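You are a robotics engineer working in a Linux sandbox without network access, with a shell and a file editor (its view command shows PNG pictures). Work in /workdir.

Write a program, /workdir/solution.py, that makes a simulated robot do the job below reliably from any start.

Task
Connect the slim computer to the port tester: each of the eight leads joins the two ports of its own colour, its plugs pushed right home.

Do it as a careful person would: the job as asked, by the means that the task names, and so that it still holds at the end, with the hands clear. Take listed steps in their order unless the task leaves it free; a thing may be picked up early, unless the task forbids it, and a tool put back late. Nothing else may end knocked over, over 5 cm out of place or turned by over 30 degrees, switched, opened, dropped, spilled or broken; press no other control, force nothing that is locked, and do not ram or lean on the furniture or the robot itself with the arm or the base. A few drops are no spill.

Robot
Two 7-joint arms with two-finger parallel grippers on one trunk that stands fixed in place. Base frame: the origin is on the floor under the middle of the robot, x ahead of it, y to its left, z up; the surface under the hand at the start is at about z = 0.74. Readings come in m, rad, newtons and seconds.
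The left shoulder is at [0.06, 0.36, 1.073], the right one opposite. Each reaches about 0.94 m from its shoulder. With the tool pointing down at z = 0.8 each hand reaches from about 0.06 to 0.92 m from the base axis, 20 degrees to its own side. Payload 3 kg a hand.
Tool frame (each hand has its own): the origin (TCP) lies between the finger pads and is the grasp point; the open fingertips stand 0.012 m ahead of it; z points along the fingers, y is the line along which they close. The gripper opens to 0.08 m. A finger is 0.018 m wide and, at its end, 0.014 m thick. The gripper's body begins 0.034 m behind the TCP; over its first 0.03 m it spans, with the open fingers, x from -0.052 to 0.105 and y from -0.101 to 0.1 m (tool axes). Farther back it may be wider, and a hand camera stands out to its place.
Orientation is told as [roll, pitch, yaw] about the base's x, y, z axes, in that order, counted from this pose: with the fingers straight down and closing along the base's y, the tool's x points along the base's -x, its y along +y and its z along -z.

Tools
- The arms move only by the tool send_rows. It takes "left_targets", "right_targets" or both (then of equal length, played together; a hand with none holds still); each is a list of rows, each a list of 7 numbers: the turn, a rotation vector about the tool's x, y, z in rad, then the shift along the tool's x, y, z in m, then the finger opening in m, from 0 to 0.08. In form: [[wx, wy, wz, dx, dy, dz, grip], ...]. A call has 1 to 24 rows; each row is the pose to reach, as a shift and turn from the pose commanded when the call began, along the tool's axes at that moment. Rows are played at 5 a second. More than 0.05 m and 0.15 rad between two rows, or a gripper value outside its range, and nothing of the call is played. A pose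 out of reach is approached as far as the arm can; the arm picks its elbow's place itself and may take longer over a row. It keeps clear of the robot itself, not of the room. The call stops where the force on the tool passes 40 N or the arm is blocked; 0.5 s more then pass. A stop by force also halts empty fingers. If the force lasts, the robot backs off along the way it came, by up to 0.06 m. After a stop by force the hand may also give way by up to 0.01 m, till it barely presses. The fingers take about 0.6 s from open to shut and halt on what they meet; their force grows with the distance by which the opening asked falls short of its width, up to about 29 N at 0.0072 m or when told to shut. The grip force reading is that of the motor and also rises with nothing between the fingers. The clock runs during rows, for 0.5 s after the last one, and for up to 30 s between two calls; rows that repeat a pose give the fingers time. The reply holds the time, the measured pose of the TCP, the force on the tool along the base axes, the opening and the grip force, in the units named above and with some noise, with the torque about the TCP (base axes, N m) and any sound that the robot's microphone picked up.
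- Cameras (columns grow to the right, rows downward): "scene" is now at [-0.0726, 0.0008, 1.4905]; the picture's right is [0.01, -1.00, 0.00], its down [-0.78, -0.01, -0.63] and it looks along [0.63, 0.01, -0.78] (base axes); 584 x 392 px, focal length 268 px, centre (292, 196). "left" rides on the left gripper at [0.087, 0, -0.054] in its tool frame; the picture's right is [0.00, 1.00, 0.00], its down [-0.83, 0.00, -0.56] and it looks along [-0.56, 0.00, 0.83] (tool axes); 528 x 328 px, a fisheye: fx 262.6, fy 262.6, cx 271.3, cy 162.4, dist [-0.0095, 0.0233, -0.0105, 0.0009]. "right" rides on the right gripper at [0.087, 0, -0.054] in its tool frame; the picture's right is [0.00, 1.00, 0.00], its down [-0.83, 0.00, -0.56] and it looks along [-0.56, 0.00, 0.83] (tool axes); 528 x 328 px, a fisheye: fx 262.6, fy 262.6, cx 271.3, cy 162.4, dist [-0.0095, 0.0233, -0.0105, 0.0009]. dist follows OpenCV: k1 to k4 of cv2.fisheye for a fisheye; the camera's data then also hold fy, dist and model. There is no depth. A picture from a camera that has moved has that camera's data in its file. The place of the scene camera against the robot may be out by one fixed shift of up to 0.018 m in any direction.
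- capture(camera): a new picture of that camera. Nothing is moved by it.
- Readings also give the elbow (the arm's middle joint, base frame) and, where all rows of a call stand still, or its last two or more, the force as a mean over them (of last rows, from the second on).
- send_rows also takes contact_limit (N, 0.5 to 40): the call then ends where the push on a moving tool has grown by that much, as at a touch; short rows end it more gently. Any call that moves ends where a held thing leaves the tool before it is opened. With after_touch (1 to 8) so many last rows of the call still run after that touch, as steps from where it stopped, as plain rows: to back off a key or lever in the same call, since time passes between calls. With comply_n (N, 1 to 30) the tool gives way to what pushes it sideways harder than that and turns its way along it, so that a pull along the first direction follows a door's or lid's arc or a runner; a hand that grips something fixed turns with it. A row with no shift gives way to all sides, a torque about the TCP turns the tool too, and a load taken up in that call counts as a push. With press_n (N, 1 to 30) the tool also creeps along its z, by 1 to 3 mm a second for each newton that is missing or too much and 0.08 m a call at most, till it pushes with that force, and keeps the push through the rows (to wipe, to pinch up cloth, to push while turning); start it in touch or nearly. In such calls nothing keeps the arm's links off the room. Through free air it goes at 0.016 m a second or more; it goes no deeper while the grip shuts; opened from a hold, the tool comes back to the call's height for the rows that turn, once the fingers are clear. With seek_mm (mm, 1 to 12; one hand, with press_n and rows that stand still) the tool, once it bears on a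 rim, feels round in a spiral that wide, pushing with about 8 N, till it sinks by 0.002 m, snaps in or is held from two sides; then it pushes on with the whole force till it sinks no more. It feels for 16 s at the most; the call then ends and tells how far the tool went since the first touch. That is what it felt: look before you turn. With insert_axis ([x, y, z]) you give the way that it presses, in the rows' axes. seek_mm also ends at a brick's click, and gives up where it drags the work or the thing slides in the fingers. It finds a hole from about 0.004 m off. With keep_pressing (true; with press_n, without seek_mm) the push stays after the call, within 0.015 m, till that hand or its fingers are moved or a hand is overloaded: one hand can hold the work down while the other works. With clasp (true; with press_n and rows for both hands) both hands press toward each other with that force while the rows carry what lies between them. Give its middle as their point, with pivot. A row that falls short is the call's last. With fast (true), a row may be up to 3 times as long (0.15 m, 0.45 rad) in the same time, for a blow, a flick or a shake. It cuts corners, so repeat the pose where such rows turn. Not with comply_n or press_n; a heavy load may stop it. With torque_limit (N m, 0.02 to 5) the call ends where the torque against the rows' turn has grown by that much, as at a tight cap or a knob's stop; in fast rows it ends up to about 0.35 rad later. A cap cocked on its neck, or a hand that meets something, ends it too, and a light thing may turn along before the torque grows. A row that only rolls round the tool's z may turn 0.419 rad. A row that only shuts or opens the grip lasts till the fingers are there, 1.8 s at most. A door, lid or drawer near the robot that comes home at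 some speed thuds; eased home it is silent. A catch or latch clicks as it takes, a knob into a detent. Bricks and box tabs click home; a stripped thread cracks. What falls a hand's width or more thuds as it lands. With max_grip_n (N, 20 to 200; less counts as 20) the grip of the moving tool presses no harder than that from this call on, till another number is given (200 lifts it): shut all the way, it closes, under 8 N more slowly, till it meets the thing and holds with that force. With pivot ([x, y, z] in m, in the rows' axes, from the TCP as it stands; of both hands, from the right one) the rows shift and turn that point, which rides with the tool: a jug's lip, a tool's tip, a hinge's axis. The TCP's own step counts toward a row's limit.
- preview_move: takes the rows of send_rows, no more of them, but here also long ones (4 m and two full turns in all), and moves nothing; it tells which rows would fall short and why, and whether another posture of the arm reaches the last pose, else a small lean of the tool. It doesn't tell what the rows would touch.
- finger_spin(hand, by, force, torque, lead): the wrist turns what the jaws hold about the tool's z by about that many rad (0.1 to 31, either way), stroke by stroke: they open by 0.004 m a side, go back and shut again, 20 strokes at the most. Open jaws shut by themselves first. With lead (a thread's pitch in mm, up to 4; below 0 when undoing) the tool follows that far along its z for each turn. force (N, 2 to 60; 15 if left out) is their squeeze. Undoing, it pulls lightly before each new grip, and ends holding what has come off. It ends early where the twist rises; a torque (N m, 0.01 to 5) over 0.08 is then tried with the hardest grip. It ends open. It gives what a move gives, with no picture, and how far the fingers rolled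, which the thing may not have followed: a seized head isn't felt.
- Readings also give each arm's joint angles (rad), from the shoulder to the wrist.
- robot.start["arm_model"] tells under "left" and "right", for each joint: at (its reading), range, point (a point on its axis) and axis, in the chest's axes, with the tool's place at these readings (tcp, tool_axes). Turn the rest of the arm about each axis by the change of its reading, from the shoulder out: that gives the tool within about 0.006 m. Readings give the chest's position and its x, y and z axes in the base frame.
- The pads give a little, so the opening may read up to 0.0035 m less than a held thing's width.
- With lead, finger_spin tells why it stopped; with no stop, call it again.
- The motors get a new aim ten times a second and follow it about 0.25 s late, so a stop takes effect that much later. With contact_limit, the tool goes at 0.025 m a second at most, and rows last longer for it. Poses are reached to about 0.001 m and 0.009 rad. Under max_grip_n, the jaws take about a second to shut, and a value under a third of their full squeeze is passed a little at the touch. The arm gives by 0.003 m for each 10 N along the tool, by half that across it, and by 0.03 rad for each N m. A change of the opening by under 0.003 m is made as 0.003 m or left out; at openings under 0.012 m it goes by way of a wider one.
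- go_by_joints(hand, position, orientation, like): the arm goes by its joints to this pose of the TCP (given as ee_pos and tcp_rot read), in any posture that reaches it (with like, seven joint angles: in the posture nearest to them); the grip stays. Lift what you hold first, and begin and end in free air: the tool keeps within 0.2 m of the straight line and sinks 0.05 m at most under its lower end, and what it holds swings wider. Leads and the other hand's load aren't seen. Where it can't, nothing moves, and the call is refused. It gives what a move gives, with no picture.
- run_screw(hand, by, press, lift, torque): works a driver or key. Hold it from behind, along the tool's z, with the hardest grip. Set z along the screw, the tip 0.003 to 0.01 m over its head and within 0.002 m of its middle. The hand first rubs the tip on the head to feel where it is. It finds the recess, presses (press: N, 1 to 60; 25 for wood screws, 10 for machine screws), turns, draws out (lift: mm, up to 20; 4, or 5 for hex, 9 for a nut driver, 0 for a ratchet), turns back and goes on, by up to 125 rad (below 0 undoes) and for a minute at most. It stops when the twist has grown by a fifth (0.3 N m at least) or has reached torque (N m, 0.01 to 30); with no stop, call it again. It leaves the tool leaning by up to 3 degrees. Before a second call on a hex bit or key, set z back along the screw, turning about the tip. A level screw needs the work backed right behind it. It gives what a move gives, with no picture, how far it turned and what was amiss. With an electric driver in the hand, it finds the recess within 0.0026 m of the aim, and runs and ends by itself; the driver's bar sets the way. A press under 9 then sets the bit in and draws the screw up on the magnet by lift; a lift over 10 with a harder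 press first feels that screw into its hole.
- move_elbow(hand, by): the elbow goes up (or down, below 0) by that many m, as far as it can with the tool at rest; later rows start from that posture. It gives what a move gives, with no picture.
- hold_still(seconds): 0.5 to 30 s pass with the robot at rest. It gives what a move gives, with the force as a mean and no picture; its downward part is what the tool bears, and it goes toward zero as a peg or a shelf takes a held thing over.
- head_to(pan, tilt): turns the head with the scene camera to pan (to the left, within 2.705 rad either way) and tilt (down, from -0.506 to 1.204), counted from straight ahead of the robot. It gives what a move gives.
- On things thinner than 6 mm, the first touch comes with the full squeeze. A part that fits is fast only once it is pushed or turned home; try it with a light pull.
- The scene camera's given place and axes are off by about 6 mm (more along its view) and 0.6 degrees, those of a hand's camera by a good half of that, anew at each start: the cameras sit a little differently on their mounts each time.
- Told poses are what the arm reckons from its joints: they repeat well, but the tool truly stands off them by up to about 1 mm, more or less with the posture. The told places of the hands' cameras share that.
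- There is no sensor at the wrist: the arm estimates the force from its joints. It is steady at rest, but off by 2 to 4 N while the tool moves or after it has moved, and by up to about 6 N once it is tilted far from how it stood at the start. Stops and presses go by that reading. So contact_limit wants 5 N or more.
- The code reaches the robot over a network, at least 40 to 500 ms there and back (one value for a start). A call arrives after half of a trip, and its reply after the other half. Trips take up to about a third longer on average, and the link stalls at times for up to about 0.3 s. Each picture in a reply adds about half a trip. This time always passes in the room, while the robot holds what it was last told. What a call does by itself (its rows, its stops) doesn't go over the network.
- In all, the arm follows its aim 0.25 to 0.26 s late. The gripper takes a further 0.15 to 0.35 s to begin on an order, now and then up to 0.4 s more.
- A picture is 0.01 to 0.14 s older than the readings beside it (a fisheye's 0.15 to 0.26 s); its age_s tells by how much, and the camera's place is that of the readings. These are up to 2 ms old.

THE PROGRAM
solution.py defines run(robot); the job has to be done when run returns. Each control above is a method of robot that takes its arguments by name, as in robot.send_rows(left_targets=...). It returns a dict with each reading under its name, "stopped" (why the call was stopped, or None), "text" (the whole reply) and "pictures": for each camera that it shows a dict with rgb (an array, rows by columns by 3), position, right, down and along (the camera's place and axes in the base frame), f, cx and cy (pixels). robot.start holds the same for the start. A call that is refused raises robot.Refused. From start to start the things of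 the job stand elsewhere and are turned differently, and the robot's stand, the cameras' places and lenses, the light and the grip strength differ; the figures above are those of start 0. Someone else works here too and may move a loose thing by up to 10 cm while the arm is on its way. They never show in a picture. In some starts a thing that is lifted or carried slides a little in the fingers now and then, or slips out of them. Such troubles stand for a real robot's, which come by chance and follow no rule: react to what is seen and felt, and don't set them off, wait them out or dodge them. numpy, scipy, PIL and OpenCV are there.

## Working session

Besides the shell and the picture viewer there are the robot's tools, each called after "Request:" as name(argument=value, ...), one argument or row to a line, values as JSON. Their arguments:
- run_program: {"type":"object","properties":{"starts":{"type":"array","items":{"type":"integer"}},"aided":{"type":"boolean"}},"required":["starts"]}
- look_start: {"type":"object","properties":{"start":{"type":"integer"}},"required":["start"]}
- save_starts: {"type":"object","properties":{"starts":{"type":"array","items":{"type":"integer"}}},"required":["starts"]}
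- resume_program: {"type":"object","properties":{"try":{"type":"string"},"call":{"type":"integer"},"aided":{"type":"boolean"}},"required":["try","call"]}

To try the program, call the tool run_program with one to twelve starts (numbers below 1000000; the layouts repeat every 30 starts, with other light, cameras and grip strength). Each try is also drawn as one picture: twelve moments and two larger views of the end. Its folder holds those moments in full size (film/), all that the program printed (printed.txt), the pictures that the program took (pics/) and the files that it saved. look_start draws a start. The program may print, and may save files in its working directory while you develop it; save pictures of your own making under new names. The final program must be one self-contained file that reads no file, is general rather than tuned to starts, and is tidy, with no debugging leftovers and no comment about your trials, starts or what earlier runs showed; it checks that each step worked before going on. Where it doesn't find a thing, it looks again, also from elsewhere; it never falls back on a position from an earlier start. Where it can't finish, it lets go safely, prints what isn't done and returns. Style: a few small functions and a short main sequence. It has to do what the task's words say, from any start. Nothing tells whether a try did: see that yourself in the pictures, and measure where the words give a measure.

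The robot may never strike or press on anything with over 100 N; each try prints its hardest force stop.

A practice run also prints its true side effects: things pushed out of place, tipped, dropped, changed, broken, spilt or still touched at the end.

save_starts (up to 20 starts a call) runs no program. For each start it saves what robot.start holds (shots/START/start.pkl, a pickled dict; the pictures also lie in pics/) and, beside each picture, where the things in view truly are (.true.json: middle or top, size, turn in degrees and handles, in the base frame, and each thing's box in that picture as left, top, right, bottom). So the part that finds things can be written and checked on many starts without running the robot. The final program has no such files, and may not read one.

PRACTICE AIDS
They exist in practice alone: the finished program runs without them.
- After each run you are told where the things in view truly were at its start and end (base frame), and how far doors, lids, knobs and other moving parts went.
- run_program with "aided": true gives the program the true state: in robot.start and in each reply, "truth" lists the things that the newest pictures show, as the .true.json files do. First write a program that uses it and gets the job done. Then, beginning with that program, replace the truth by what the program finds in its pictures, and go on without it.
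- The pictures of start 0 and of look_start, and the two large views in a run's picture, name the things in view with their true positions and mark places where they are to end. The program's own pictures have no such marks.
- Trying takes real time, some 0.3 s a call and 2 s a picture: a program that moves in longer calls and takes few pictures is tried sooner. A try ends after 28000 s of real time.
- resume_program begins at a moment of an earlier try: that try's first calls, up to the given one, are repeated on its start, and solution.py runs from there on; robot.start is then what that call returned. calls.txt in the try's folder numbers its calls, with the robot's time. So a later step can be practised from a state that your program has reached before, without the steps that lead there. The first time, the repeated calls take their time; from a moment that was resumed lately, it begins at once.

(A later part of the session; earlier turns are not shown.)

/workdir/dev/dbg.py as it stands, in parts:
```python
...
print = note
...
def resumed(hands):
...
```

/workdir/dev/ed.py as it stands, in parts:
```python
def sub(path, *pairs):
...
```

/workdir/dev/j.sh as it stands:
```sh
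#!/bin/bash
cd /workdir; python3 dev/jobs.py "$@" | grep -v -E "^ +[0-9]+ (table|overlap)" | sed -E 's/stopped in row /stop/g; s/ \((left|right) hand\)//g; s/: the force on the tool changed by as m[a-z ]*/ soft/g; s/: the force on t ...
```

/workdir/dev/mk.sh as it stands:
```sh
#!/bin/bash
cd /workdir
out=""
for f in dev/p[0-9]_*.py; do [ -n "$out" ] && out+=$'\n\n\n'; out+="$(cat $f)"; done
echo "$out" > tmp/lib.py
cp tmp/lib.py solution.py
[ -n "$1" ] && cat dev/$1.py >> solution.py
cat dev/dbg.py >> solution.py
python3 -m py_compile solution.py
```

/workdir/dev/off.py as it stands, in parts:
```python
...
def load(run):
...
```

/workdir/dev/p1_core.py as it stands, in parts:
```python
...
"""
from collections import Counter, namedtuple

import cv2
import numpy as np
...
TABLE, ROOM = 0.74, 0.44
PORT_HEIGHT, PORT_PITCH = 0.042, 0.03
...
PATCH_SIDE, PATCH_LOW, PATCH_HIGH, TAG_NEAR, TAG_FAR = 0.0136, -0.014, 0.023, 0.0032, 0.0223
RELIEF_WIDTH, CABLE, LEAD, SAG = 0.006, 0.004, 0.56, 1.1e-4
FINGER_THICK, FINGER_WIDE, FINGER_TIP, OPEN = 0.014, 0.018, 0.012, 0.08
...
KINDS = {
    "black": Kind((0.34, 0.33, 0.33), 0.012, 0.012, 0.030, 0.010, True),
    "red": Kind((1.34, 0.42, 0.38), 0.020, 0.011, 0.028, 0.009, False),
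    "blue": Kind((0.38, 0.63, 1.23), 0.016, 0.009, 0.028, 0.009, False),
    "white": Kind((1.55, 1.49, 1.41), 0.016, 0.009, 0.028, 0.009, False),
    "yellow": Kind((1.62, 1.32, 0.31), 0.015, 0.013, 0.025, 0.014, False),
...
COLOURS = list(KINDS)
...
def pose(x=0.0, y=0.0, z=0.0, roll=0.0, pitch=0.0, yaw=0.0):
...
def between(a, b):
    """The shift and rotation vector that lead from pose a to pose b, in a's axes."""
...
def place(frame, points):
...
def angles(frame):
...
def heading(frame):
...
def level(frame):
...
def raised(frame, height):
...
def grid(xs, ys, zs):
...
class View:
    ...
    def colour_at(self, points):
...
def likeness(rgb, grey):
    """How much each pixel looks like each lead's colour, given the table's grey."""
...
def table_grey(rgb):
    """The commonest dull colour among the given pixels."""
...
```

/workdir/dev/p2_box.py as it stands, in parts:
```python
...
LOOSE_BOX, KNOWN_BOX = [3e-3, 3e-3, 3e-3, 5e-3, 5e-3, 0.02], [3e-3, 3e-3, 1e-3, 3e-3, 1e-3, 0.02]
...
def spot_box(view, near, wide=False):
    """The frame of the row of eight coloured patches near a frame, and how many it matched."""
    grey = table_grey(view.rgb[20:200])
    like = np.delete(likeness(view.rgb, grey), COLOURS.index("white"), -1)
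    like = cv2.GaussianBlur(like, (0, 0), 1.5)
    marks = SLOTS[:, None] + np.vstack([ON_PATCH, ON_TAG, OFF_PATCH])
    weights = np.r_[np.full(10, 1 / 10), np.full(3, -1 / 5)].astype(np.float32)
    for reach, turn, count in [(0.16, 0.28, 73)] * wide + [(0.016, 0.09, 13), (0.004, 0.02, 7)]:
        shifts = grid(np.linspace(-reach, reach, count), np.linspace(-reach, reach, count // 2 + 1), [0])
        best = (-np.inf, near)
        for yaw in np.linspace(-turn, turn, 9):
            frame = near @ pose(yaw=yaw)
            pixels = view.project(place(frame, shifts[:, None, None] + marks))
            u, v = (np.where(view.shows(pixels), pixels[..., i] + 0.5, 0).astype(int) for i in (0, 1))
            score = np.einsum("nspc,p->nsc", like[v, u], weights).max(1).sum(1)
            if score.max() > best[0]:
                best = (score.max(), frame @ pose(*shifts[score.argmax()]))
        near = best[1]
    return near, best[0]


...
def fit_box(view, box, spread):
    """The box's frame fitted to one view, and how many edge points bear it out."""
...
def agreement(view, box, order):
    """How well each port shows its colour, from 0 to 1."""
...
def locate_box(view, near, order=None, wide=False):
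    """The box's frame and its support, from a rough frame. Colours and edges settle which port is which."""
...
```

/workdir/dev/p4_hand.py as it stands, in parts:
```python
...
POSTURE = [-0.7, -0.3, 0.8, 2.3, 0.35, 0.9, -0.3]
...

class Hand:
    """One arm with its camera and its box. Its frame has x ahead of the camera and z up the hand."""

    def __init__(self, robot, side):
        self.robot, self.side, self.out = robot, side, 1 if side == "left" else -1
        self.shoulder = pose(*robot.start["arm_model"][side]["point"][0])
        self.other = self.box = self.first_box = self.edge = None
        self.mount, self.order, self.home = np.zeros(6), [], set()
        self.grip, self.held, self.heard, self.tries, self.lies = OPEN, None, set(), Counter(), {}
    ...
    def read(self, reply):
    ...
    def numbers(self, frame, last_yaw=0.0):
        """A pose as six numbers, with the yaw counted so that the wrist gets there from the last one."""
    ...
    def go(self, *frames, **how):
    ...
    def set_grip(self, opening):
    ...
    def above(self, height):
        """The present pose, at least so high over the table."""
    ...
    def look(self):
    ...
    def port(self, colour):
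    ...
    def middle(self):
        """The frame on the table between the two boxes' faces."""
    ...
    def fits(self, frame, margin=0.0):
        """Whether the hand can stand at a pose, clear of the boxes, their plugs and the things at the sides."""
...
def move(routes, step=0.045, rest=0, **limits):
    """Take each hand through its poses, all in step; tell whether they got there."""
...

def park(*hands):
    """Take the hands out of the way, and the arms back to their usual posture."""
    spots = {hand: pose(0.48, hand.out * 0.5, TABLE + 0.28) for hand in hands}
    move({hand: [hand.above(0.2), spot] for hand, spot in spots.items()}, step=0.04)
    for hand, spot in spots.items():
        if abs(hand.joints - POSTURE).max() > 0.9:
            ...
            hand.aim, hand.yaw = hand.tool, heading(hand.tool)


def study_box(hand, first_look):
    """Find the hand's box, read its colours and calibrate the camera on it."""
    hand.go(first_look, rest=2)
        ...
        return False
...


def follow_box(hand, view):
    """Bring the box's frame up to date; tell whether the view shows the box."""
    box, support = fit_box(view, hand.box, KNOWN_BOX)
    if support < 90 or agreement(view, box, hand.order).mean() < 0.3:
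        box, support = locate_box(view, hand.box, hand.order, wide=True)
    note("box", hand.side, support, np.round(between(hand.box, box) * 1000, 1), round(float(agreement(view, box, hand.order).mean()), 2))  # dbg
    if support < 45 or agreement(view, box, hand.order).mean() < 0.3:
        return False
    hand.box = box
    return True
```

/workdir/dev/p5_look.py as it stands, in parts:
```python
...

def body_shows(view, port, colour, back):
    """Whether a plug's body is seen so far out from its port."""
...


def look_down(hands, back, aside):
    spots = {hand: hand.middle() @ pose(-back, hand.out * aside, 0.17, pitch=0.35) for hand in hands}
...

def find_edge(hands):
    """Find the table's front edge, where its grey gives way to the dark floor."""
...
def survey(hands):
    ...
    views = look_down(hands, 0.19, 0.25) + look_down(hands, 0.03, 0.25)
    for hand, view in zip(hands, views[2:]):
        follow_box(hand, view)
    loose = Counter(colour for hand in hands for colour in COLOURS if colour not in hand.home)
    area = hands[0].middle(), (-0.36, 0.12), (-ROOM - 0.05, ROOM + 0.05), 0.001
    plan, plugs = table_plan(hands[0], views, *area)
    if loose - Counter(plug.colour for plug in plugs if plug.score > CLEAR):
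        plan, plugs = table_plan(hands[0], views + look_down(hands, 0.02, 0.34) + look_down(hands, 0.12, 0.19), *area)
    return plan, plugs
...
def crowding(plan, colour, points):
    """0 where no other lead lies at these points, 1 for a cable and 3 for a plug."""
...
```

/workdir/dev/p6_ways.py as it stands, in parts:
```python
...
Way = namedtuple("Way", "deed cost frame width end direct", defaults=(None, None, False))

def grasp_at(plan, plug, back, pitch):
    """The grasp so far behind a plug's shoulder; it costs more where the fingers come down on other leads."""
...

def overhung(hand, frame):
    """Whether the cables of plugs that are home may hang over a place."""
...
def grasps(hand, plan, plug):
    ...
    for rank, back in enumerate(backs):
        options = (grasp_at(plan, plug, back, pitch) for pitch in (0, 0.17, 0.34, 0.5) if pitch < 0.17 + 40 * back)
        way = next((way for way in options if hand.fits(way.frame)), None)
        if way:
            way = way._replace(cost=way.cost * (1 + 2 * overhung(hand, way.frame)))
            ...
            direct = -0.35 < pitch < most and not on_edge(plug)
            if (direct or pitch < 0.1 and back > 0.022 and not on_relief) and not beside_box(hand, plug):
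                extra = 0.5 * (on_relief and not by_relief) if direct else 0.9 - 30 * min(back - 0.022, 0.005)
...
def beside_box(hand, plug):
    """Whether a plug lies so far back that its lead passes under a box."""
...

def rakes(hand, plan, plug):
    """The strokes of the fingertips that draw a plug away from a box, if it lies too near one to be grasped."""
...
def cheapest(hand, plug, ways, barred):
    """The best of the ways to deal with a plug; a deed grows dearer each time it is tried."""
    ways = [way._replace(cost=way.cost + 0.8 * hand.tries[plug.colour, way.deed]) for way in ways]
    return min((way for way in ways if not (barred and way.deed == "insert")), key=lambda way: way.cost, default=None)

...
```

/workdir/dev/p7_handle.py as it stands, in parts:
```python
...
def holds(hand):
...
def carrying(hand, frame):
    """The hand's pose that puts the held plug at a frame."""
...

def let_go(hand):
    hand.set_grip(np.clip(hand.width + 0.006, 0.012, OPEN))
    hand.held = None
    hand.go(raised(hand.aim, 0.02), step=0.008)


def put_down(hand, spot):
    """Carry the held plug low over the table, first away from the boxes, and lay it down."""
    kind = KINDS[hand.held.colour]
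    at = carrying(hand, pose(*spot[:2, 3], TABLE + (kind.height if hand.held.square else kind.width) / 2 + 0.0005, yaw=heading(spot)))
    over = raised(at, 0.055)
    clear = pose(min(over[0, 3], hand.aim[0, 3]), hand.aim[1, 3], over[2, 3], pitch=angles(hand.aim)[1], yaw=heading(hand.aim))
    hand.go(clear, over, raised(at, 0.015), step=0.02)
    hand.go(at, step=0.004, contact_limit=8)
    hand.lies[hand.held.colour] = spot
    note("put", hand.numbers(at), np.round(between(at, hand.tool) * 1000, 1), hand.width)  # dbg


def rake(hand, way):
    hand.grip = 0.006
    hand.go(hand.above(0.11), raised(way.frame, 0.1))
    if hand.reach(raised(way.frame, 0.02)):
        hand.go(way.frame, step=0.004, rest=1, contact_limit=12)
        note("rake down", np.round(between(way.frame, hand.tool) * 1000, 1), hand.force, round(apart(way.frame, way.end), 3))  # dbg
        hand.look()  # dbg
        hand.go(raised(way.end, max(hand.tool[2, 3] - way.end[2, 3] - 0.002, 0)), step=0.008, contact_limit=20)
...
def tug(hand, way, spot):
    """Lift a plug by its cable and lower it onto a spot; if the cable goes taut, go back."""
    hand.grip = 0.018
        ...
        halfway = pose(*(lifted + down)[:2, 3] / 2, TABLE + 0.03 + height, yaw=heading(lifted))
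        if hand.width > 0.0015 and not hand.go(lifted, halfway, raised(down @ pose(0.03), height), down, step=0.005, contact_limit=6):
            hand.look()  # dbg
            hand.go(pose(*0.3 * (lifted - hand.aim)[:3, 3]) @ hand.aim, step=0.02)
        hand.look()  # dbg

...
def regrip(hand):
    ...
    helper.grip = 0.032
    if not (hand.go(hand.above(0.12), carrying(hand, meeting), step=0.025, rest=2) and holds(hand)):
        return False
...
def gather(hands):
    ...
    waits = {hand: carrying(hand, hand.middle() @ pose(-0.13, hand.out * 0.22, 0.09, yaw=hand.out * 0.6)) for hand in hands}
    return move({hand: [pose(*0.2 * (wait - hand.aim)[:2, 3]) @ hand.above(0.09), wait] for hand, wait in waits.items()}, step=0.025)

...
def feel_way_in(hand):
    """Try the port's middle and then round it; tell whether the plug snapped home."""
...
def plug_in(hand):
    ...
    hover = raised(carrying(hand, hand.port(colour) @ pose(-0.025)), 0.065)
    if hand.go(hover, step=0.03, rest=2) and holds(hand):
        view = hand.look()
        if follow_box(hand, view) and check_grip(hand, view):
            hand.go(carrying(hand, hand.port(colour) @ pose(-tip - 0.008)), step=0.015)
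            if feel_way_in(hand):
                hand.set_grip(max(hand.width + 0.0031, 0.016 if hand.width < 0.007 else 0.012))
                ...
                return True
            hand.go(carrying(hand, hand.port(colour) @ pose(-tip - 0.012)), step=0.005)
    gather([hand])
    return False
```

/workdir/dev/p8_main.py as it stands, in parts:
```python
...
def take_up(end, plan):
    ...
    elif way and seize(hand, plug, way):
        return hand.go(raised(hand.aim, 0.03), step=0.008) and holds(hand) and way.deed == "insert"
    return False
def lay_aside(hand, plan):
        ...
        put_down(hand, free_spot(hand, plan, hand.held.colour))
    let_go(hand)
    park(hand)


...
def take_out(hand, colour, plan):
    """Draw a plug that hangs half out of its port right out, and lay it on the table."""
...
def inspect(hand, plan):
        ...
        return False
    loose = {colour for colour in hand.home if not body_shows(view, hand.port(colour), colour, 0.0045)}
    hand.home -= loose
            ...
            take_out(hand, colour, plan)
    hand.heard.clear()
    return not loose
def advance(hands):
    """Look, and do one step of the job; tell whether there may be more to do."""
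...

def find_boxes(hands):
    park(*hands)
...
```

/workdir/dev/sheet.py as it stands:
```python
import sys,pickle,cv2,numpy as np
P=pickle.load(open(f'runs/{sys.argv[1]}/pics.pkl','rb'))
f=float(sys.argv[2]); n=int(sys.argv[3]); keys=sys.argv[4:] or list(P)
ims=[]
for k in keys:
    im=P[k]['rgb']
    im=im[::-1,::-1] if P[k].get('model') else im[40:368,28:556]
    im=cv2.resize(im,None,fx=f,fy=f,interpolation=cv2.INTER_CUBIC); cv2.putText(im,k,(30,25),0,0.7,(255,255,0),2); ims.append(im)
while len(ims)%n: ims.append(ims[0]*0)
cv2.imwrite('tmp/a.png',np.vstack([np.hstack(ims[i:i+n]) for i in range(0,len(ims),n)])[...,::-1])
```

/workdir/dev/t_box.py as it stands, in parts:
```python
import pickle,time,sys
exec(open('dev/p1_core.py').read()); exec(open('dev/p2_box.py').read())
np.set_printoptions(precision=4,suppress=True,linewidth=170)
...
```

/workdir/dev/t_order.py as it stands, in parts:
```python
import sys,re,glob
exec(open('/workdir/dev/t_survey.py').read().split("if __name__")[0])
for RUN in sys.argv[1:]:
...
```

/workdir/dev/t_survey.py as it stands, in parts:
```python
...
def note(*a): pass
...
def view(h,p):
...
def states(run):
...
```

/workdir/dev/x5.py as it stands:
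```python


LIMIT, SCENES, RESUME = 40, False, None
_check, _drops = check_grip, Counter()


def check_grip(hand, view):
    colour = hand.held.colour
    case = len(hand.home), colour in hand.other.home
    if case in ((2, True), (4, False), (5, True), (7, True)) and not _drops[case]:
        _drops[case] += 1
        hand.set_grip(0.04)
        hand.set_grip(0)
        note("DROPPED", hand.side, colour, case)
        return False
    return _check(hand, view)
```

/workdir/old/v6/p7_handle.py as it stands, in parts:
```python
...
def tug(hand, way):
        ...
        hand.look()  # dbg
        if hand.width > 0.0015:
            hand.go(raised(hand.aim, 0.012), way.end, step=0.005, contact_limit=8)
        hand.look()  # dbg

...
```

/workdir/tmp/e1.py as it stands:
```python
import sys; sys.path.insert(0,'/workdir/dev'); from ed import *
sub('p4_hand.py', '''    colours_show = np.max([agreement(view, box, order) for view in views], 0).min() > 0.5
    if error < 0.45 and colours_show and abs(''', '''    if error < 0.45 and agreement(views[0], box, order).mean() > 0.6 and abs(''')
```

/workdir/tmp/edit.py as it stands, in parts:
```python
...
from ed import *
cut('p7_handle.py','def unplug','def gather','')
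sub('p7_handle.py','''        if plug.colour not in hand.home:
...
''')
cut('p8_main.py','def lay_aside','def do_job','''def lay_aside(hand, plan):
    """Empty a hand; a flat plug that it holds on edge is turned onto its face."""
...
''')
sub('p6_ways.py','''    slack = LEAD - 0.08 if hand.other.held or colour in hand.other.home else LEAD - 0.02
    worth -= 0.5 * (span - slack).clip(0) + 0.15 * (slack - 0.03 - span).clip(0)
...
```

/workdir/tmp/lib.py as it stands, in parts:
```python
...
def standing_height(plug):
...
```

```bash
cd /workdir && W=170 dev/j.sh 037_start127 | tail -36; W=170 dev/j.sh 037_start126 | sed -n 14,36p
```

```text
530 p162 Rgre tug 8.26: tug 0.0027 <stop8 soft> <thud> BOXl128[-4.1, -19.5, -0.4, 92.6]
553 p169 Rgre insert 1.05: fit0.82 insert(0.8 b21) w8.7 e1.3/-0.112 OK2.6
591 p176 Lyel insert 0.0: fit0.88 insert(0.0 b20) w14.1
601 p178 Ryel insert 0.0: fit0.88 insert(0.0 b20) w14.1 e-0.5/-0.001 OK-0.7 e-0.6/-0.001 OK1.2
657 p186 Lbla insert 0.0: fit0.87 insert(0.0 b25) w10.6
666 p188 Rbla insert 0.0: fit0.86 insert(0.0 b25) w10.6 <thud>
   681 DROPPED left black (4, False)
 e-0.5/-0.048 ~ OK2.2
711 p196 Lbla rake 1.3: fit0.88 rake dn1.6 len0.049
732 p204 Lbla rake 2.1: fit0.89 rake dn1.5 len0.059
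753 p212 Lbla rake 2.9: fit0.88 rake dn1.6 len0.059
774 p220 Lbla tug 2.98: tug 0.0031 <stop13 soft>
794 p227 Lbla insert 1.0: fit0.87 insert(1.0 b25 p0.34) w10.8 e-0.6/0.007 OK1.3
828 p234 Rred insert 0.81: fit0.84 insert(1.21 b39) r5.5 r5.5 w5.5
843 p236 Lred insert 0.21: fit0.91 insert(0.21 b39) r5.7 w5.7 e-0.8/0.006 x-7.8 x-7.8 x-7.9 OK0.2 BOXl75[0.4, 0.5, 0.6, 4.1]
   899 DROPPED left red (5, True)
910 p247 Lred tug 4.57: tug 0.0027 <stop6 soft>
937 p258 Lred insert 1.01: fit0.89 roll1.8 move(1.2 b23) w10.5 put <thud>
965 p269 Lred insert 1.01: fit0.85 roll1.7 insert(1.61 b27) w10.5 regrip 0.0193 regrip2 0.0192 r6.0 w6.0 BOXl70[-0.2, -0.1, 0.3, 5.2] e-0.9/0.003 x-7.4 x-7.5 x-7.6 OK2.2
1042 p282 Lpin insert 1.0: fit0.78 insert(1.0 b21) w8.5
1051 p284 Rpin insert 0.0: fit0.8 insert(0.0 b21) w8.5 BOXl81[0.2, -0.1, 0.6, -0.6] e-0.5/-0.01 OK1.2 e0.1/-0.124 OK1.2
1107 p292 Lwhi insert 0.21: fit0.85 insert(0.21 b39) r5.5 r5.5 w5.5
1121 p294 Rwhi insert 0.0: fit0.84 insert(0.0 b23) w15.1 BOXl72[0.4, 0.2, 0.2, -1.2] e-1.1/-0.008 ~ OK1.0 <thud>
   1153 DROPPED right white (7, True)
1171 p306 Rwhi tug 4.46: <stop12 soft> tug 0.0024 <pop> <thud>
   1193 shows white 0.0045 0.0
   1193 shows white 0.02 0.0
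1203 p318 Rwhi move 1.2: fit0.7 roll1.3 move(1.2 b23) w8.3 put
1234 p329 Rwhi tug 5.14: tug 0.0025 <stop14 soft>
1258 p336 Lwhi move 1.2: <left far> fit0.61 NOWAY <left far>
1273 p342 Rwhi move 2.0: fit0.83 move(2.0 b23) w15.1 put
1301 p352 Lwhi move 2.12: <left far> fit0.74 roll1.6 up[1.0, 5.9] move(3.08 b27) w8.3 <stop4 soft> put
1327 p359 Lwhi insert 1.81: fit0.89 up[1.5, 5.1] insert(1.81 b39) r5.5 r5.6 w5.6
1342 p361 Rwhi insert 1.53: fit0.61 roll0.3 up[4.0, 3.6] NOWAY <stop4 soft> put
   1356 Not plugged in on the left: white
   1356 Not plugged in on the right: white
287 p74 Lora insert 2.6: NOWAY
301 p80 Lora insert 3.4: NOWAY
315 p86 Lora rake 12.8: <left far> fit0.81 up[7.5, 18.2] NOWAY <left far>
330 p92 Lora tug 4.94: <stop12 soft> tug 0.0031 <stop19 soft>
350 p99 Lora tug 5.93: tug 0.0028
369 p105 Lora tug 4.66: tug 0.0028
388 p111 Lora insert 5.15: fit0.81 up[-0.0, 6.0] move(4.93 b6) w9.0 <stop4 soft> put
414 p117 Lora insert 4.0: fit0.73 up[6.5, 4.3] insert(4.0 b21) w8.7 e0.4/-0.137 OK0.9
452 p124 Rbla insert 0.12: fit0.86 insert(0.0 b25) w10.6
462 p126 Lbla insert 0.09: fit0.86 insert(0.48 b25) w10.6 e-0.7/0.025 ~ OK1.0 e-0.5/-0.005 OK0.3
516 p134 Lyel insert 1.89: fit0.86 insert(1.25 b27) w14.3
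526 p136 Ryel insert 0.0: fit0.9 insert(0.03 b16) w14.6
   541 DROPPED left yellow (4, False)
 e-0.9/-0.005 ~ OK0.2
572 p144 Lyel insert 4.73: fit0.83 roll-0.3 up[3.4, 12.6] move(4.26 b22) w0.0 <stop1 HARD>
592 p151 Lyel insert 3.92: fit0.82 roll-0.2 up[2.0, 7.0] insert(3.92 b26) <stop7 soft> dn5.5 <pop>
   615 shows blue 0.0045 0.0
   615 shows blue 0.02 0.0
632 p169 Lblu tug 4.94: tug 0.0031
659 p179 Lyel insert 1.66: fit0.82 roll0.3 up[2.0, 4.6] insert(1.79 b27) w18.2 regrip 0.019 regrip2 0.019 w18.5 regrip 0.0185 regrip2 0.0185 w17.9 <stop4 soft> put
721 p192 Lblu insert 1.89: fit0.58 roll1.8 NOWAY
741 p202 Lblu insert 2.6: fit0.58 roll1.8 move(2.15 b6) <stop6 soft> dn9.3
769 p214 Lblu insert 2.6: fit0.53 roll0.2 up[2.5, 4.5] move(3.8 b23) dn1.4 w17.4 <stop4 soft> put <pop> BOXl13[-25.7, -129.5, 1.0, -320.2] BOXr3[-196.3, -141.1, 2.0, -413
```

```bash
cd /workdir && W=170 dev/j.sh 037_start127 | head -32 | tail -22; grep -n "end green right" runs/037_start127/log.txt | sed -n 3,20p | cut -c1-120
```

```text
231 p58 Rgre insert 0.0: fit0.82 insert(0.0 b21) w8.4 e-1.2/-0.011 OK0.9 <thud>
   265 DROPPED right green (2, True)
276 p66 Rgre rake 4.3: fit0.82 rake dn2.1 len0.094
297 p74 Rgre rake 5.1: fit0.83 rake dn1.8 len0.099
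318 p82 Rgre rake 5.9: fit0.82 rake dn1.8 len0.099
339 p90 Rgre rake 6.7: fit0.83 rake dn2.1 len0.099
360 p98 Rgre rake 7.5: fit0.82 rake dn1.8 len0.099
381 p106 Rgre rake 8.3: fit0.83 rake dn1.9 len0.099
402 p114 Rgre rake 6.1: fit0.82 rake dn1.9 len0.079
423 p122 Rgre rake 6.9: fit0.82 rake dn2.0 len0.079
445 p130 Rgre rake 7.7: fit0.82 rake dn1.6 len0.079
466 p138 Rgre rake 8.5: fit0.82 rake dn1.7 len0.079
488 p146 Rgre rake 9.3: fit0.83 rake dn1.8 len0.079
509 p154 Rgre rake 10.1: fit0.82 rake dn1.7 len0.079
530 p162 Rgre tug 8.26: tug 0.0027 <stop8 soft> <thud> BOXl128[-4.1, -19.5, -0.4, 92.6]
553 p169 Rgre insert 1.05: fit0.82 insert(0.8 b21) w8.7 e1.3/-0.112 OK2.6
591 p176 Lyel insert 0.0: fit0.88 insert(0.0 b20) w14.1
601 p178 Ryel insert 0.0: fit0.88 insert(0.0 b20) w14.1 e-0.5/-0.001 OK-0.7 e-0.6/-0.001 OK1.2
657 p186 Lbla insert 0.0: fit0.87 insert(0.0 b25) w10.6
666 p188 Rbla insert 0.0: fit0.86 insert(0.0 b25) w10.6 <thud>
   681 DROPPED left black (4, False)
 e-0.5/-0.048 ~ OK2.2
75:[94 t=168 p36]   end green right 1.5 [-0.045 -0.344 -1.543] insert 0.0
137:[156 t=271 p46]   end green right 1.49 [-0.046 -0.344 -1.543] insert 0.0
203:[221 t=378 p56]   end green right 1.5 [-0.04  -0.344 -1.513] insert 0.0
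253:[275 t=472 p66]   end green right 1.5 [-0.018 -0.311 -0.743] rake 4.3
275:[296 t=512 p74]   end green right 1.5 [-0.019 -0.313 -0.793] rake 5.1
297:[317 t=550 p82]   end green right 1.5 [-0.02  -0.314 -0.793] rake 5.9
319:[338 t=590 p90]   end green right 1.5 [-0.021 -0.315 -0.823] rake 6.7
341:[359 t=630 p98]   end green right 1.5 [-0.022 -0.316 -0.823] rake 7.5
363:[380 t=668 p106]   end green right 1.5 [-0.024 -0.316 -0.853] rake 8.3
385:[401 t=706 p114]   end green right 1.5 [-0.024 -0.318 -0.853] rake 6.1
407:[422 t=744 p122]   end green right 1.5 [-0.023 -0.318 -0.853] rake 6.9
429:[444 t=783 p130]   end green right 1.5 [-0.023 -0.32  -0.883] rake 7.7
451:[465 t=822 p138]   end green right 1.5 [-0.024 -0.32  -0.883] rake 8.5
473:[487 t=861 p146]   end green right 1.5 [-0.025 -0.319 -0.883] rake 9.3
495:[508 t=899 p154]   end green right 1.5 [-0.026 -0.319 -0.883] rake 10.1
517:[529 t=936 p162]   end green right 1.5 [-0.025 -0.321 -0.883] tug 8.26
537:[552 t=997 p169]   end green right 1.47 [-0.122 -0.37  -0.653] insert 1.05
```

```bash
cd /workdir && mkdir -p old/v7 && cp dev/p[0-9]_*.py old/v7/ && cat > tmp/ed1.py <<'EOF'
import sys; sys.path.insert(0,'/workdir/dev'); from ed import *
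sub('dev/p1_core.py', 'RELIEF_WIDTH, CABLE, LEAD, SAG = 0.006, 0.004, 0.56, 1.1e-4', 'RELIEF_WIDTH, CABLE, LEAD, SAG, TAUT = 0.006, 0.004, 0.56, 1.1e-4, 8',
    'from collections import Counter, namedtuple\n', 'from collections import Counter, namedtuple\nfrom contextlib import suppress\n')
# wider search for a box
sub('dev/p2_box.py', '''    for reach, turn, count in [(0.16, 0.28, 73)] * wide + [(0.016, 0.09, 13), (0.004, 0.02, 7)]:
''', '''    for reach, turn, count, turns in [(0.16, 0.07 * wide, 73, 2 * wide + 1)] * bool(wide) + [(0.016, 0.09, 13, 9), (0.004, 0.02, 7, 9)]:
''', 'for yaw in np.linspace(-turn, turn, 9):', 'for yaw in np.linspace(-turn, turn, turns):')
EOF
cat dev/ed.py; cat dev/t_order.py
```

```text
def sub(path, *pairs):
    p='/workdir/dev/'+path; s=open(p).read()
    for a,b in zip(pairs[::2],pairs[1::2]):
        assert s.count(a)==1,(path,s.count(a),a[:60])
        s=s.replace(a,b)
    open(p,'w').write(s)
def cut(path, first, until, new):
    p='/workdir/dev/'+path; s=open(p).read()
    assert s.count(first)==1,(path,s.count(first),first)
    a=s.index(first); b=s.index(until,a+1) if until else len(s)
    open(p,'w').write(s[:a]+new+s[b:])
import sys,re,glob
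exec(open('/workdir/dev/t_survey.py').read().split("if __name__")[0])
for RUN in sys.argv[1:]:
    P=pickle.load(open(f'/workdir/runs/{RUN}/pics.pkl','rb'))
    for k0,side in ((0,'left'),(8,'right')):
        h=Hand(R,side); p=P[str(k0)]
        if p['side']!=side: continue
        v=view(h,p)
        box,score=spot_box(v,pose(*np.array(p['tcp'][:2])+(0.12,0),TABLE+PORT_HEIGHT),wide=True)
        v=view(h,P[str(k0+1)])
        near=spot_box(v,box)[0]
        out=[]
        for s in (-2,-1,0,1,2):
            b,sup=fit_box(v,near@pose(y=s*PORT_PITCH),LOOSE_BOX); o=port_colours(v,b)
            out.append((agreement(v,b,o).sum()+sup/50,agreement(v,b,o).sum(),sup,b,o))
        out.sort(key=lambda t:-t[0]); b,o=out[0][3:]; b2,o2=out[1][3:]
        vs=[view(h,P[str(k0+i)]) for i in range(1,8)]
        A=lambda b,o: np.max([agreement(v,fit_box(v,b,LOOSE_BOX)[0],o) for v in vs],0).min()
        print(RUN,side,''.join(c[:2] for c in o),*[f"{t[1]:.1f}+{t[2]}" for t in out[:2]],f"min {A(b,o):.2f} vs {A(b2,o2):.2f}")
```

```bash
cd /workdir && cat > tmp/ed1.py <<'EOF'
import sys; sys.path.insert(0,'/workdir/dev'); from ed import *
sub('p1_core.py', 'RELIEF_WIDTH, CABLE, LEAD, SAG = 0.006, 0.004, 0.56, 1.1e-4', 'RELIEF_WIDTH, CABLE, LEAD, SAG, TAUT = 0.006, 0.004, 0.56, 1.1e-4, 8',
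    'from collections import Counter, namedtuple\n', 'from collections import Counter, namedtuple\nfrom contextlib import suppress\n')

cut('p4_hand.py', 'def park(*hands):', 'def study_box', '''def haul(routes):
    """Move with a lead in tow, and stop if it goes taut."""
    return move(routes, step=0.02, contact_limit=TAUT)


def parking_spot(hand):
    return pose(0.48, hand.out * 0.5, TABLE + 0.28)


def park(*hands):
    """Take the hands out of the way, and the arms back to their usual posture."""
    move({hand: [hand.above(0.2), parking_spot(hand)] for hand in hands}, step=0.04)
    for hand in hands:
        if abs(hand.joints - POSTURE).max() > 0.9:
            with suppress(hand.robot.Refused):
                position = parking_spot(hand)[:3, 3].tolist()
                hand.read(hand.robot.go_by_joints(hand=hand.side, position=position, orientation=[0, 0, 0], like=POSTURE))
                hand.aim, hand.yaw = hand.tool, heading(hand.tool)


def box_looks(hand):
    return [pose(x, hand.out * y, TABLE + 0.26) for x, y in ((0.55, 0.16), (0.62, 0.1), (0.48, 0.22), (0.66, 0.2))]


''')
cut('p4_hand.py', 'def follow_box(hand, view):', None, '''def follow_box(hand, view):
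    """Bring the box's frame up to date, searching ever wider; tell whether the view shows the box."""
    box, support = fit_box(view, hand.box, KNOWN_BOX)
    for yaw, enough in ((0, 90), (0.55, 45), (-0.55, 45)):
        if support < enough or agreement(view, box, hand.order).mean() < 0.3:
            box, support = locate_box(view, hand.box @ pose(yaw=yaw), hand.order, wide=True)
    note("box", hand.side, support, np.round(between(hand.box, box) * 1000, 1), round(float(agreement(view, box, hand.order).mean()), 2))  # dbg
    if support < 45 or agreement(view, box, hand.order).mean() < 0.3:
        return False
    hand.box = box
    return True
''')

cut('p5_look.py', 'def body_shows', 'def look_down', '''def body_shows(view, port, colour, backs, covered=False):
    """Whether a plug's body is seen so far out from its port; `covered` counts other leads that may hide it."""
    body = grid(-np.array(backs), np.linspace(-1, 1, 5) * (KINDS[colour].width / 2 - 0.002), [0])
    table = grid(np.linspace(-0.1, -0.01, 10), np.linspace(-0.1, 0.1, 20), [-PORT_HEIGHT])
    like = likeness(view.colour_at(place(port, body)), table_grey(view.colour_at(place(port, table))))
    counted = [other == colour or covered and other != "black" for other in COLOURS]
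    note("   shows", colour, backs[0], round(float(like[:, counted].max(1).mean()), 2))  # dbg
    return like[:, counted].max(1).mean() > (0.55 if covered else 0.3)


''')
sub('p5_look.py', '''    for hand, view in zip(hands, views[2:]):
        follow_box(hand, view)
''', '''    for hand, view in zip(hands, views[2:]):
        if not follow_box(hand, view):
            park(hand.other)
            if not any(hand.go(look, rest=2) and follow_box(hand, hand.look()) for look in box_looks(hand)):
                raise Stuck(f"The box on the {hand.side} is lost from sight.")
            park(hand)
''')
sub('p4_hand.py', '''class Hand:''', '''class Stuck(Exception):
    """The job cannot go on."""


class Hand:''')

cut('p6_ways.py', 'def grasp_at', 'def overhung', '''def grasp_at(plan, plug, back, pitch, skew):
    """The grasp so far behind a plug's shoulder; it costs more where the fingers come down on other leads."""
    kind, yaw = KINDS[plug.colour], heading(plug.frame) + skew
    width = kind.width if back < kind.body + FINGER_WIDE / 2 else RELIEF_WIDTH
    width = (width + FINGER_WIDE * abs(np.sin(skew))) / np.cos(skew)
    x, y, z = place(plug.frame, (-back, 0, 0))
    beside = width / 2 + np.linspace(0.002, FINGER_THICK + 0.005, 12)
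    crowd = crowding(plan, plug.colour, place(pose(x, y, z, yaw=yaw), grid(np.linspace(-0.011, 0.011, 12), np.r_[-beside, beside], [0])))
    tips = max(z - standing_height(plug) / 2 + 0.0015, min(TABLE + CABLE, z - 0.0017) if crowd > 0.3 else 0)
    z = tips + FINGER_TIP * np.cos(pitch) + FINGER_WIDE / 2 * np.sin(pitch)
    return Way("move", crowd + 0.6 * pitch + abs(skew), pose(x, y, z, pitch=pitch, yaw=yaw), width)


''')
sub('p6_ways.py', '''        options = (grasp_at(plan, plug, back, pitch) for pitch in (0, 0.17, 0.34, 0.5) if pitch < 0.17 + 40 * back)
        way = next((way for way in options if hand.fits(way.frame)), None)
''', '''        leans = [(pitch, 0) for pitch in (0, 0.17, 0.34, 0.5) if pitch < 0.17 + 40 * back]
        leans += [(0, skew) for skew in (0.4, -0.4, 0.8, -0.8) if 0.01 < back < body]
        way = next((way for way in (grasp_at(plan, plug, back, *lean) for lean in leans) if hand.fits(way.frame)), None)
''', '''and not on_relief) and not beside_box(hand, plug):''', '''and not on_relief) and way.width <= KINDS[plug.colour].width and not beside_box(hand, plug):''',
'''    ways = [way._replace(cost=way.cost + 0.8 * hand.tries[plug.colour, way.deed]) for way in ways]
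''', '''    ways = [way._replace(cost=way.cost + 0.8 * hand.tries[plug.colour, way.deed] ** (1 if way.deed == "insert" else 1.6)) for way in ways]
''')

cut('p7_handle.py', 'def let_go', 'def rake', '''def let_go(hand):
    """Open the fingers and leave the table; if a lead is caught on them, work it loose."""
    hand.held = None
    for opening in (np.clip(hand.width + 0.006, 0.012, OPEN), 0.04, 0.012, OPEN):
        hand.set_grip(opening)
        if haul({hand: [hand.above(0.2), parking_spot(hand)]}):
            break
        note("caught", hand.numbers(hand.aim), hand.force)  # dbg
        hand.go(pose(-0.2 * (hand.aim - hand.middle())[0, 3], -0.2 * (hand.aim - hand.middle())[1, 3]) @ hand.aim, step=0.02, contact_limit=TAUT)
    park(hand)


def put_down(hand, spot):
    """Carry the held plug low over the table, first away from the boxes, and lay it down as near a spot as its lead allows."""
    kind = KINDS[hand.held.colour]
    at = carrying(hand, pose(*spot[:2, 3], TABLE + (kind.height if hand.held.square else kind.width) / 2 + 0.0005, yaw=heading(spot)))
    over = raised(at, 0.055)
    clear = pose(min(over[0, 3], hand.aim[0, 3]), hand.aim[1, 3], over[2, 3], pitch=angles(hand.aim)[1], yaw=heading(hand.aim))
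    haul({hand: [clear, over, raised(at, 0.015)]})
    hand.go(raised(hand.aim, at[2, 3] - hand.aim[2, 3]), step=0.004, contact_limit=8)
    hand.lies[hand.held.colour] = level(hand.tool @ hand.held.frame)
    note("put", hand.numbers(at), np.round(between(at, hand.tool) * 1000, 1), hand.width)  # dbg


''')
sub('p7_handle.py', 'if not (hand.go(hand.above(0.12), carrying(hand, meeting), step=0.025, rest=2) and holds(hand)):', 'if not (hand.go(hand.above(0.12), carrying(hand, meeting), step=0.02, rest=2, contact_limit=TAUT + 6) and holds(hand)):',
 'return move({hand: [pose(*0.2 * (wait - hand.aim)[:2, 3]) @ hand.above(0.09), wait] for hand, wait in waits.items()}, step=0.025)', 'return haul({hand: [pose(*0.2 * (wait - hand.aim)[:2, 3]) @ hand.above(0.09), wait] for hand, wait in waits.items()})',
 'if hand.go(hover, step=0.03, rest=2) and holds(hand):', 'if haul({hand: [hover]}) and hand.go(hover, rest=1) and holds(hand):',
 '''            hand.go(carrying(hand, hand.port(colour) @ pose(-tip - 0.008)), step=0.015)
            if feel_way_in(hand):''', '''            if haul({hand: [carrying(hand, hand.port(colour) @ pose(-tip - 0.008))]}) and feel_way_in(hand):''',
 '''            hand.go(carrying(hand, hand.port(colour) @ pose(-tip - 0.012)), step=0.005)
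''', '''            hand.go(hand.aim @ pose(-tip - 0.004), step=0.005)
''')
sub('p8_main.py', 'return hand.go(raised(hand.aim, 0.03), step=0.008) and holds(hand)', 'return haul({hand: [raised(hand.aim, 0.03)]}) and holds(hand)',
 '''    let_go(hand)
    park(hand)
''', '''    let_go(hand)
''')
cut('p8_main.py', '    loose = {colour for colour in hand.home if', '    hand.heard.clear()', '''    there = {colour for colour in hand.home if body_shows(view, hand.port(colour), colour, np.arange(0.012, 0.025, 0.002))}
    seated = {colour for colour in there if body_shows(view, hand.port(colour), colour, (0.0035, 0.0045, 0.0055), covered=True)}
    loose, hand.home = hand.home - seated, seated
    for colour in there - seated:
        take_out(hand, colour, plan)
''')
cut('p8_main.py', 'def find_boxes', None, '''def find_box(hand):
    if not any(study_box(hand, look) for look in box_looks(hand)):
        raise Stuck(f"No box with eight coloured ports is seen on the {hand.side}.")
    park(hand)


def run(robot):
    hands = left, right = Hand(robot, "left"), Hand(robot, "right")
    left.other, right.other = right, left
    try:
        park(*hands)
        for hand in hands:
            if not resumed(hands):  # dbg
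                find_box(hand)
        find_edge(hands)
        for _ in range(LIMIT):
            if not advance(hands):
                break
    except (Stuck, robot.Refused) as trouble:
        print("Stopped:", trouble)
        for hand in hands:
            hand.set_grip(max(hand.width, 0.03))
    park(*hands)
    for hand in hands:
        missing = [colour for colour in COLOURS if colour not in hand.home]
        if missing:
            print(f"Not plugged in on the {hand.side}:", ", ".join(missing))
''')
EOF
python3 tmp/ed1.py && sed -i 's/LIMIT, SCENES, RESUME = 40/LIMIT, SCENES, RESUME = 50/' dev/e7.py dev/x5.py && dev/mk.sh e7 && cat dev/t_survey.py | head -30
```

```text
import pickle,re,sys,os,time
exec(open('/workdir/tmp/lib.py').read())
np.set_printoptions(precision=3,suppress=True,linewidth=170)
def note(*a): pass
def dump_plan(*a): pass
class R: start={"arm_model":{s:{"point":[[0.06,y,1.07]]} for s,y in (("left",.36),("right",-.36))},"text":""}
for s in ("left","right"): R.start.update({f"{s}_ee_pos":[0,0,0],f"{s}_tcp_rot":[0,0,0],f"{s}_wrist_force":[0,0,0],f"{s}_width":.08,f"{s}_joint angles":[0]*7})
def view(h,p):
    class Q:
        def capture(s,camera): return {"pictures":{camera:p},"text":""}
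    h.robot=Q(); h.tool=pose(*p['tcp'],*p['rot']); h.width=p['w']; return h.look()
def states(run):
    P=pickle.load(open(f'/workdir/runs/{run}/pics.pkl','rb'))
    hands=L,Rr=Hand(R,"left"),Hand(R,"right"); L.other,Rr.other=Rr,L
    for l in open(f'/workdir/runs/{run}/log.txt'):
        m=re.match(r'\[(\d+) t=\d+ p(\d+)\] CHECKPOINT \d+ (.*)',l)
        if not m: continue
        k=int(m[2])
        if str(k+3) not in P: continue
        for h,(mo,b,o,home) in zip(hands,eval(m[3])): h.mount,h.box,h.order,h.home=np.array(mo),pose(*b),o,set(home)
        yield m[1],k,hands,[view(hands[i%2],P[str(k+i)]) for i in range(4)]
if __name__=='__main__':
  for run in sys.argv[1:]:
    for call,k,hands,views in states(run):
        if hands[0].edge is None:
            look_down=lambda *a: views[:2]
            find_edge(hands); print(run,'edge',hands[0].numbers(hands[0].edge), hands[0].box[:2,3],hands[1].box[:2,3])
        for h,v in zip(hands,views[2:]): follow_box(h,v)
        t=time.time(); plan,plugs=table_plan(hands[0],views,hands[0].middle(),(-0.36,0.12),(-ROOM-.05,ROOM+.05),.001); out=[]
        for c in COLOURS:
```

```bash
cd /workdir && cat > tmp/ed2.py <<'EOF'
import sys; sys.path.insert(0,'/workdir/dev'); from ed import *
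cut('p4_hand.py', 'def haul(routes):', 'def parking_spot', '''def haul(routes, step=0.02):
    """Move with a lead in tow; if it goes taut, stop and give it some slack."""
    starts = {hand: hand.aim for hand in routes}
    if move(routes, step, contact_limit=TAUT):
        return True
    note("TAUT", *[x for h in routes for x in (h.side, h.numbers(starts[h])[:3].round(3), h.numbers(h.aim).round(3), h.force)])  # dbg
    for h in routes: h.look()  # dbg
    move({hand: [pose(*0.25 * (start - hand.aim)[:3, 3]) @ hand.aim] for hand, start in starts.items()}, step=0.02)
    return False


''')
sub('p7_handle.py', '''        note("caught", hand.numbers(hand.aim), hand.force)  # dbg
        hand.go(pose(-0.2 * (hand.aim - hand.middle())[0, 3], -0.2 * (hand.aim - hand.middle())[1, 3]) @ hand.aim, step=0.02, contact_limit=TAUT)
''', '',
'            hand.go(hand.aim @ pose(-tip - 0.004), step=0.005)\n', '            hand.go(pose(*-(tip + 0.012) * hand.box[:3, 0]) @ hand.aim, step=0.005)\n',
'''        if hand.width > 0.0015 and not hand.go(lifted, halfway, raised(down @ pose(0.03), height), down, step=0.005, contact_limit=6):
            hand.look()  # dbg
            hand.go(pose(*0.3 * (lifted - hand.aim)[:3, 3]) @ hand.aim, step=0.02)
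''', '''        if hand.width > 0.0015:
            haul({hand: [lifted, halfway, raised(down @ pose(0.03), height), down]}, step=0.003)
''', '"""Lift a plug by its cable and lower it onto a spot; if the cable goes taut, go back."""', '"""Lift a plug by its cable and lower it onto a spot."""')
sub('p1_core.py', '1.1e-4, 8', '1.1e-4, 7')
EOF
python3 tmp/ed2.py && dev/mk.sh e7 && cat > dev/t_insp.py <<'EOF'
import sys,re,glob
exec(open('/workdir/dev/t_survey.py').read().split("if __name__")[0])
vals=[]
def note(*a):
    if a[0].strip()=='shows': vals.append(a[3])
for RUN in sys.argv[1:]:
    P=pickle.load(open(f'/workdir/runs/{RUN}/pics.pkl','rb'))
    hands=L,Rr=Hand(R,"left"),Hand(R,"right"); L.other,Rr.other=Rr,L
    done=set()
    for l in open(f'/workdir/runs/{RUN}/log.txt'):
        m=re.match(r'\[(\d+) t=\d+ p(\d+)\] +(\w+) (.*)',l)
        if not m: continue
        if m[3]=='CHECKPOINT':
            for h,(mo,b,o,home) in zip(hands,eval(m[4].split(' ',1)[1])): h.mount,h.box,h.order,h.home=np.array(mo),pose(*b),o,set(home)
        if m[3]=='shows' and m[2] not in done:
            done.add(m[2]); p=P[str(int(m[2])-1)]; h=L if p['side']=='left' else Rr; v=view(h,p); follow_box(h,v); out=[]
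            for c in h.order:
                body_shows(v,h.port(c),c,np.arange(0.012,0.025,0.002)); body_shows(v,h.port(c),c,(0.0035,0.0045,0.0055),True)
                out.append(f"{c[:3].upper() if c in h.home else c[:3]} {vals[-2]:.1f}/{vals[-1]:.1f}")
            print(RUN[-3:],int(m[2])-1,*out)
EOF
python3 dev/t_insp.py 037_start{120,127,129,100} 034_start{92,97,98,99}
cat > tmp/t_ref.py <<'EOF'
import sys,re,glob
exec(open('/workdir/dev/t_survey.py').read().split("if __name__")[0])
def note(*a): print(*a)
for run,c in (('037_start101','623'),('037_start126','785')):
    for call,k,hands,views in states(run):
        if abs(int(call)-int(c))<8:
            for h,v in zip(hands,views[2:]):
                t=time.time(); print(run,call,follow_box(h,v),time.time()-t)
EOF
python3 tmp/t_ref.py
```

```text
120 242 BLA 0.2/0.5 RED 1.0/1.0 BLU 1.0/1.0 WHI 1.0/0.8 yel 0.0/0.0 gre 0.0/0.0 PIN 1.0/1.0 ORA 1.0/1.0
120 243 BLU 1.0/1.0 BLA 0.0/0.0 YEL 0.9/0.9 RED 1.0/1.0 PIN 1.0/1.0 WHI 0.8/0.8 ORA 0.8/0.7 gre 0.0/0.0
120 314 BLA 0.0/0.3 RED 1.0/1.0 BLU 1.0/1.0 WHI 1.0/0.8 YEL 0.9/1.0 GRE 1.0/1.0 PIN 1.0/1.0 ORA 1.0/1.0
120 315 BLU 1.0/1.0 BLA 0.9/1.0 YEL 1.0/0.9 RED 1.0/1.0 PIN 1.0/1.0 WHI 1.0/1.0 ORA 1.0/1.0 GRE 1.0/1.0
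127 312 BLA 0.8/0.9 RED 1.0/1.0 BLU 1.0/1.0 WHI 0.0/0.0 YEL 1.0/1.0 GRE 1.0/1.0 PIN 1.0/1.0 ORA 1.0/1.0
127 313 BLU 1.0/1.0 BLA 0.9/1.0 YEL 1.0/1.0 RED 1.0/1.0 PIN 1.0/1.0 whi 0.0/0.0 ORA 1.0/1.0 GRE 1.0/1.0
129 266 BLA 0.8/0.9 RED 1.0/1.0 BLU 1.0/1.0 WHI 1.0/1.0 YEL 1.0/1.0 GRE 0.3/1.0 PIN 0.8/1.0 ORA 1.0/1.0
129 267 BLU 1.0/1.0 BLA 0.9/1.0 YEL 1.0/0.2 RED 1.0/1.0 PIN 1.0/1.0 WHI 1.0/0.9 ORA 1.0/1.0 GRE 1.0/1.0
100 415 BLA 1.0/1.0 red 0.0/0.0 blu 0.0/0.0 whi 0.0/0.0 YEL 1.0/1.0 GRE 1.0/1.0 PIN 1.0/1.0 ora 0.0/0.0
100 416 gre 0.0/0.0 blu 0.0/0.0 BLA 0.4/0.9 YEL 1.0/1.0 red 0.0/0.0 PIN 1.0/1.0 WHI 0.0/0.0 ora 0.0/0.0
box left 168 [ -2.3  17.2  -0.1   1.2  -2.1 -57.9] 0.8
037_start101 624 True 0.5799016952514648
box right 78 [ -63.   104.8    1.1    9.3   27.4 -933.6] 0.62
037_start101 624 True 1.541196584701538
box left 8 [ -77.8 -145.6   -1.4   -1.1    1.6 -817.5] 0.15
037_start126 786 False 1.536210536956787
box right 6 [-182.    11.4   -1.2   -2.5    1.5 -473.3] 0.08
037_start126 786 False 1.5235540866851807
```

```bash
cd /workdir && python3 dev/sheet.py 037_start129 1.5 2 266 267 && cp tmp/a.png tmp/b.png && python3 dev/sheet.py 037_start126 1.5 2 219 220 && python3 -c "
import cv2,numpy as np
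cv2.imwrite('tmp/a.png',np.vstack([cv2.imread('tmp/b.png'),cv2.imread('tmp/a.png')]))"
```

```text
(no output)
```

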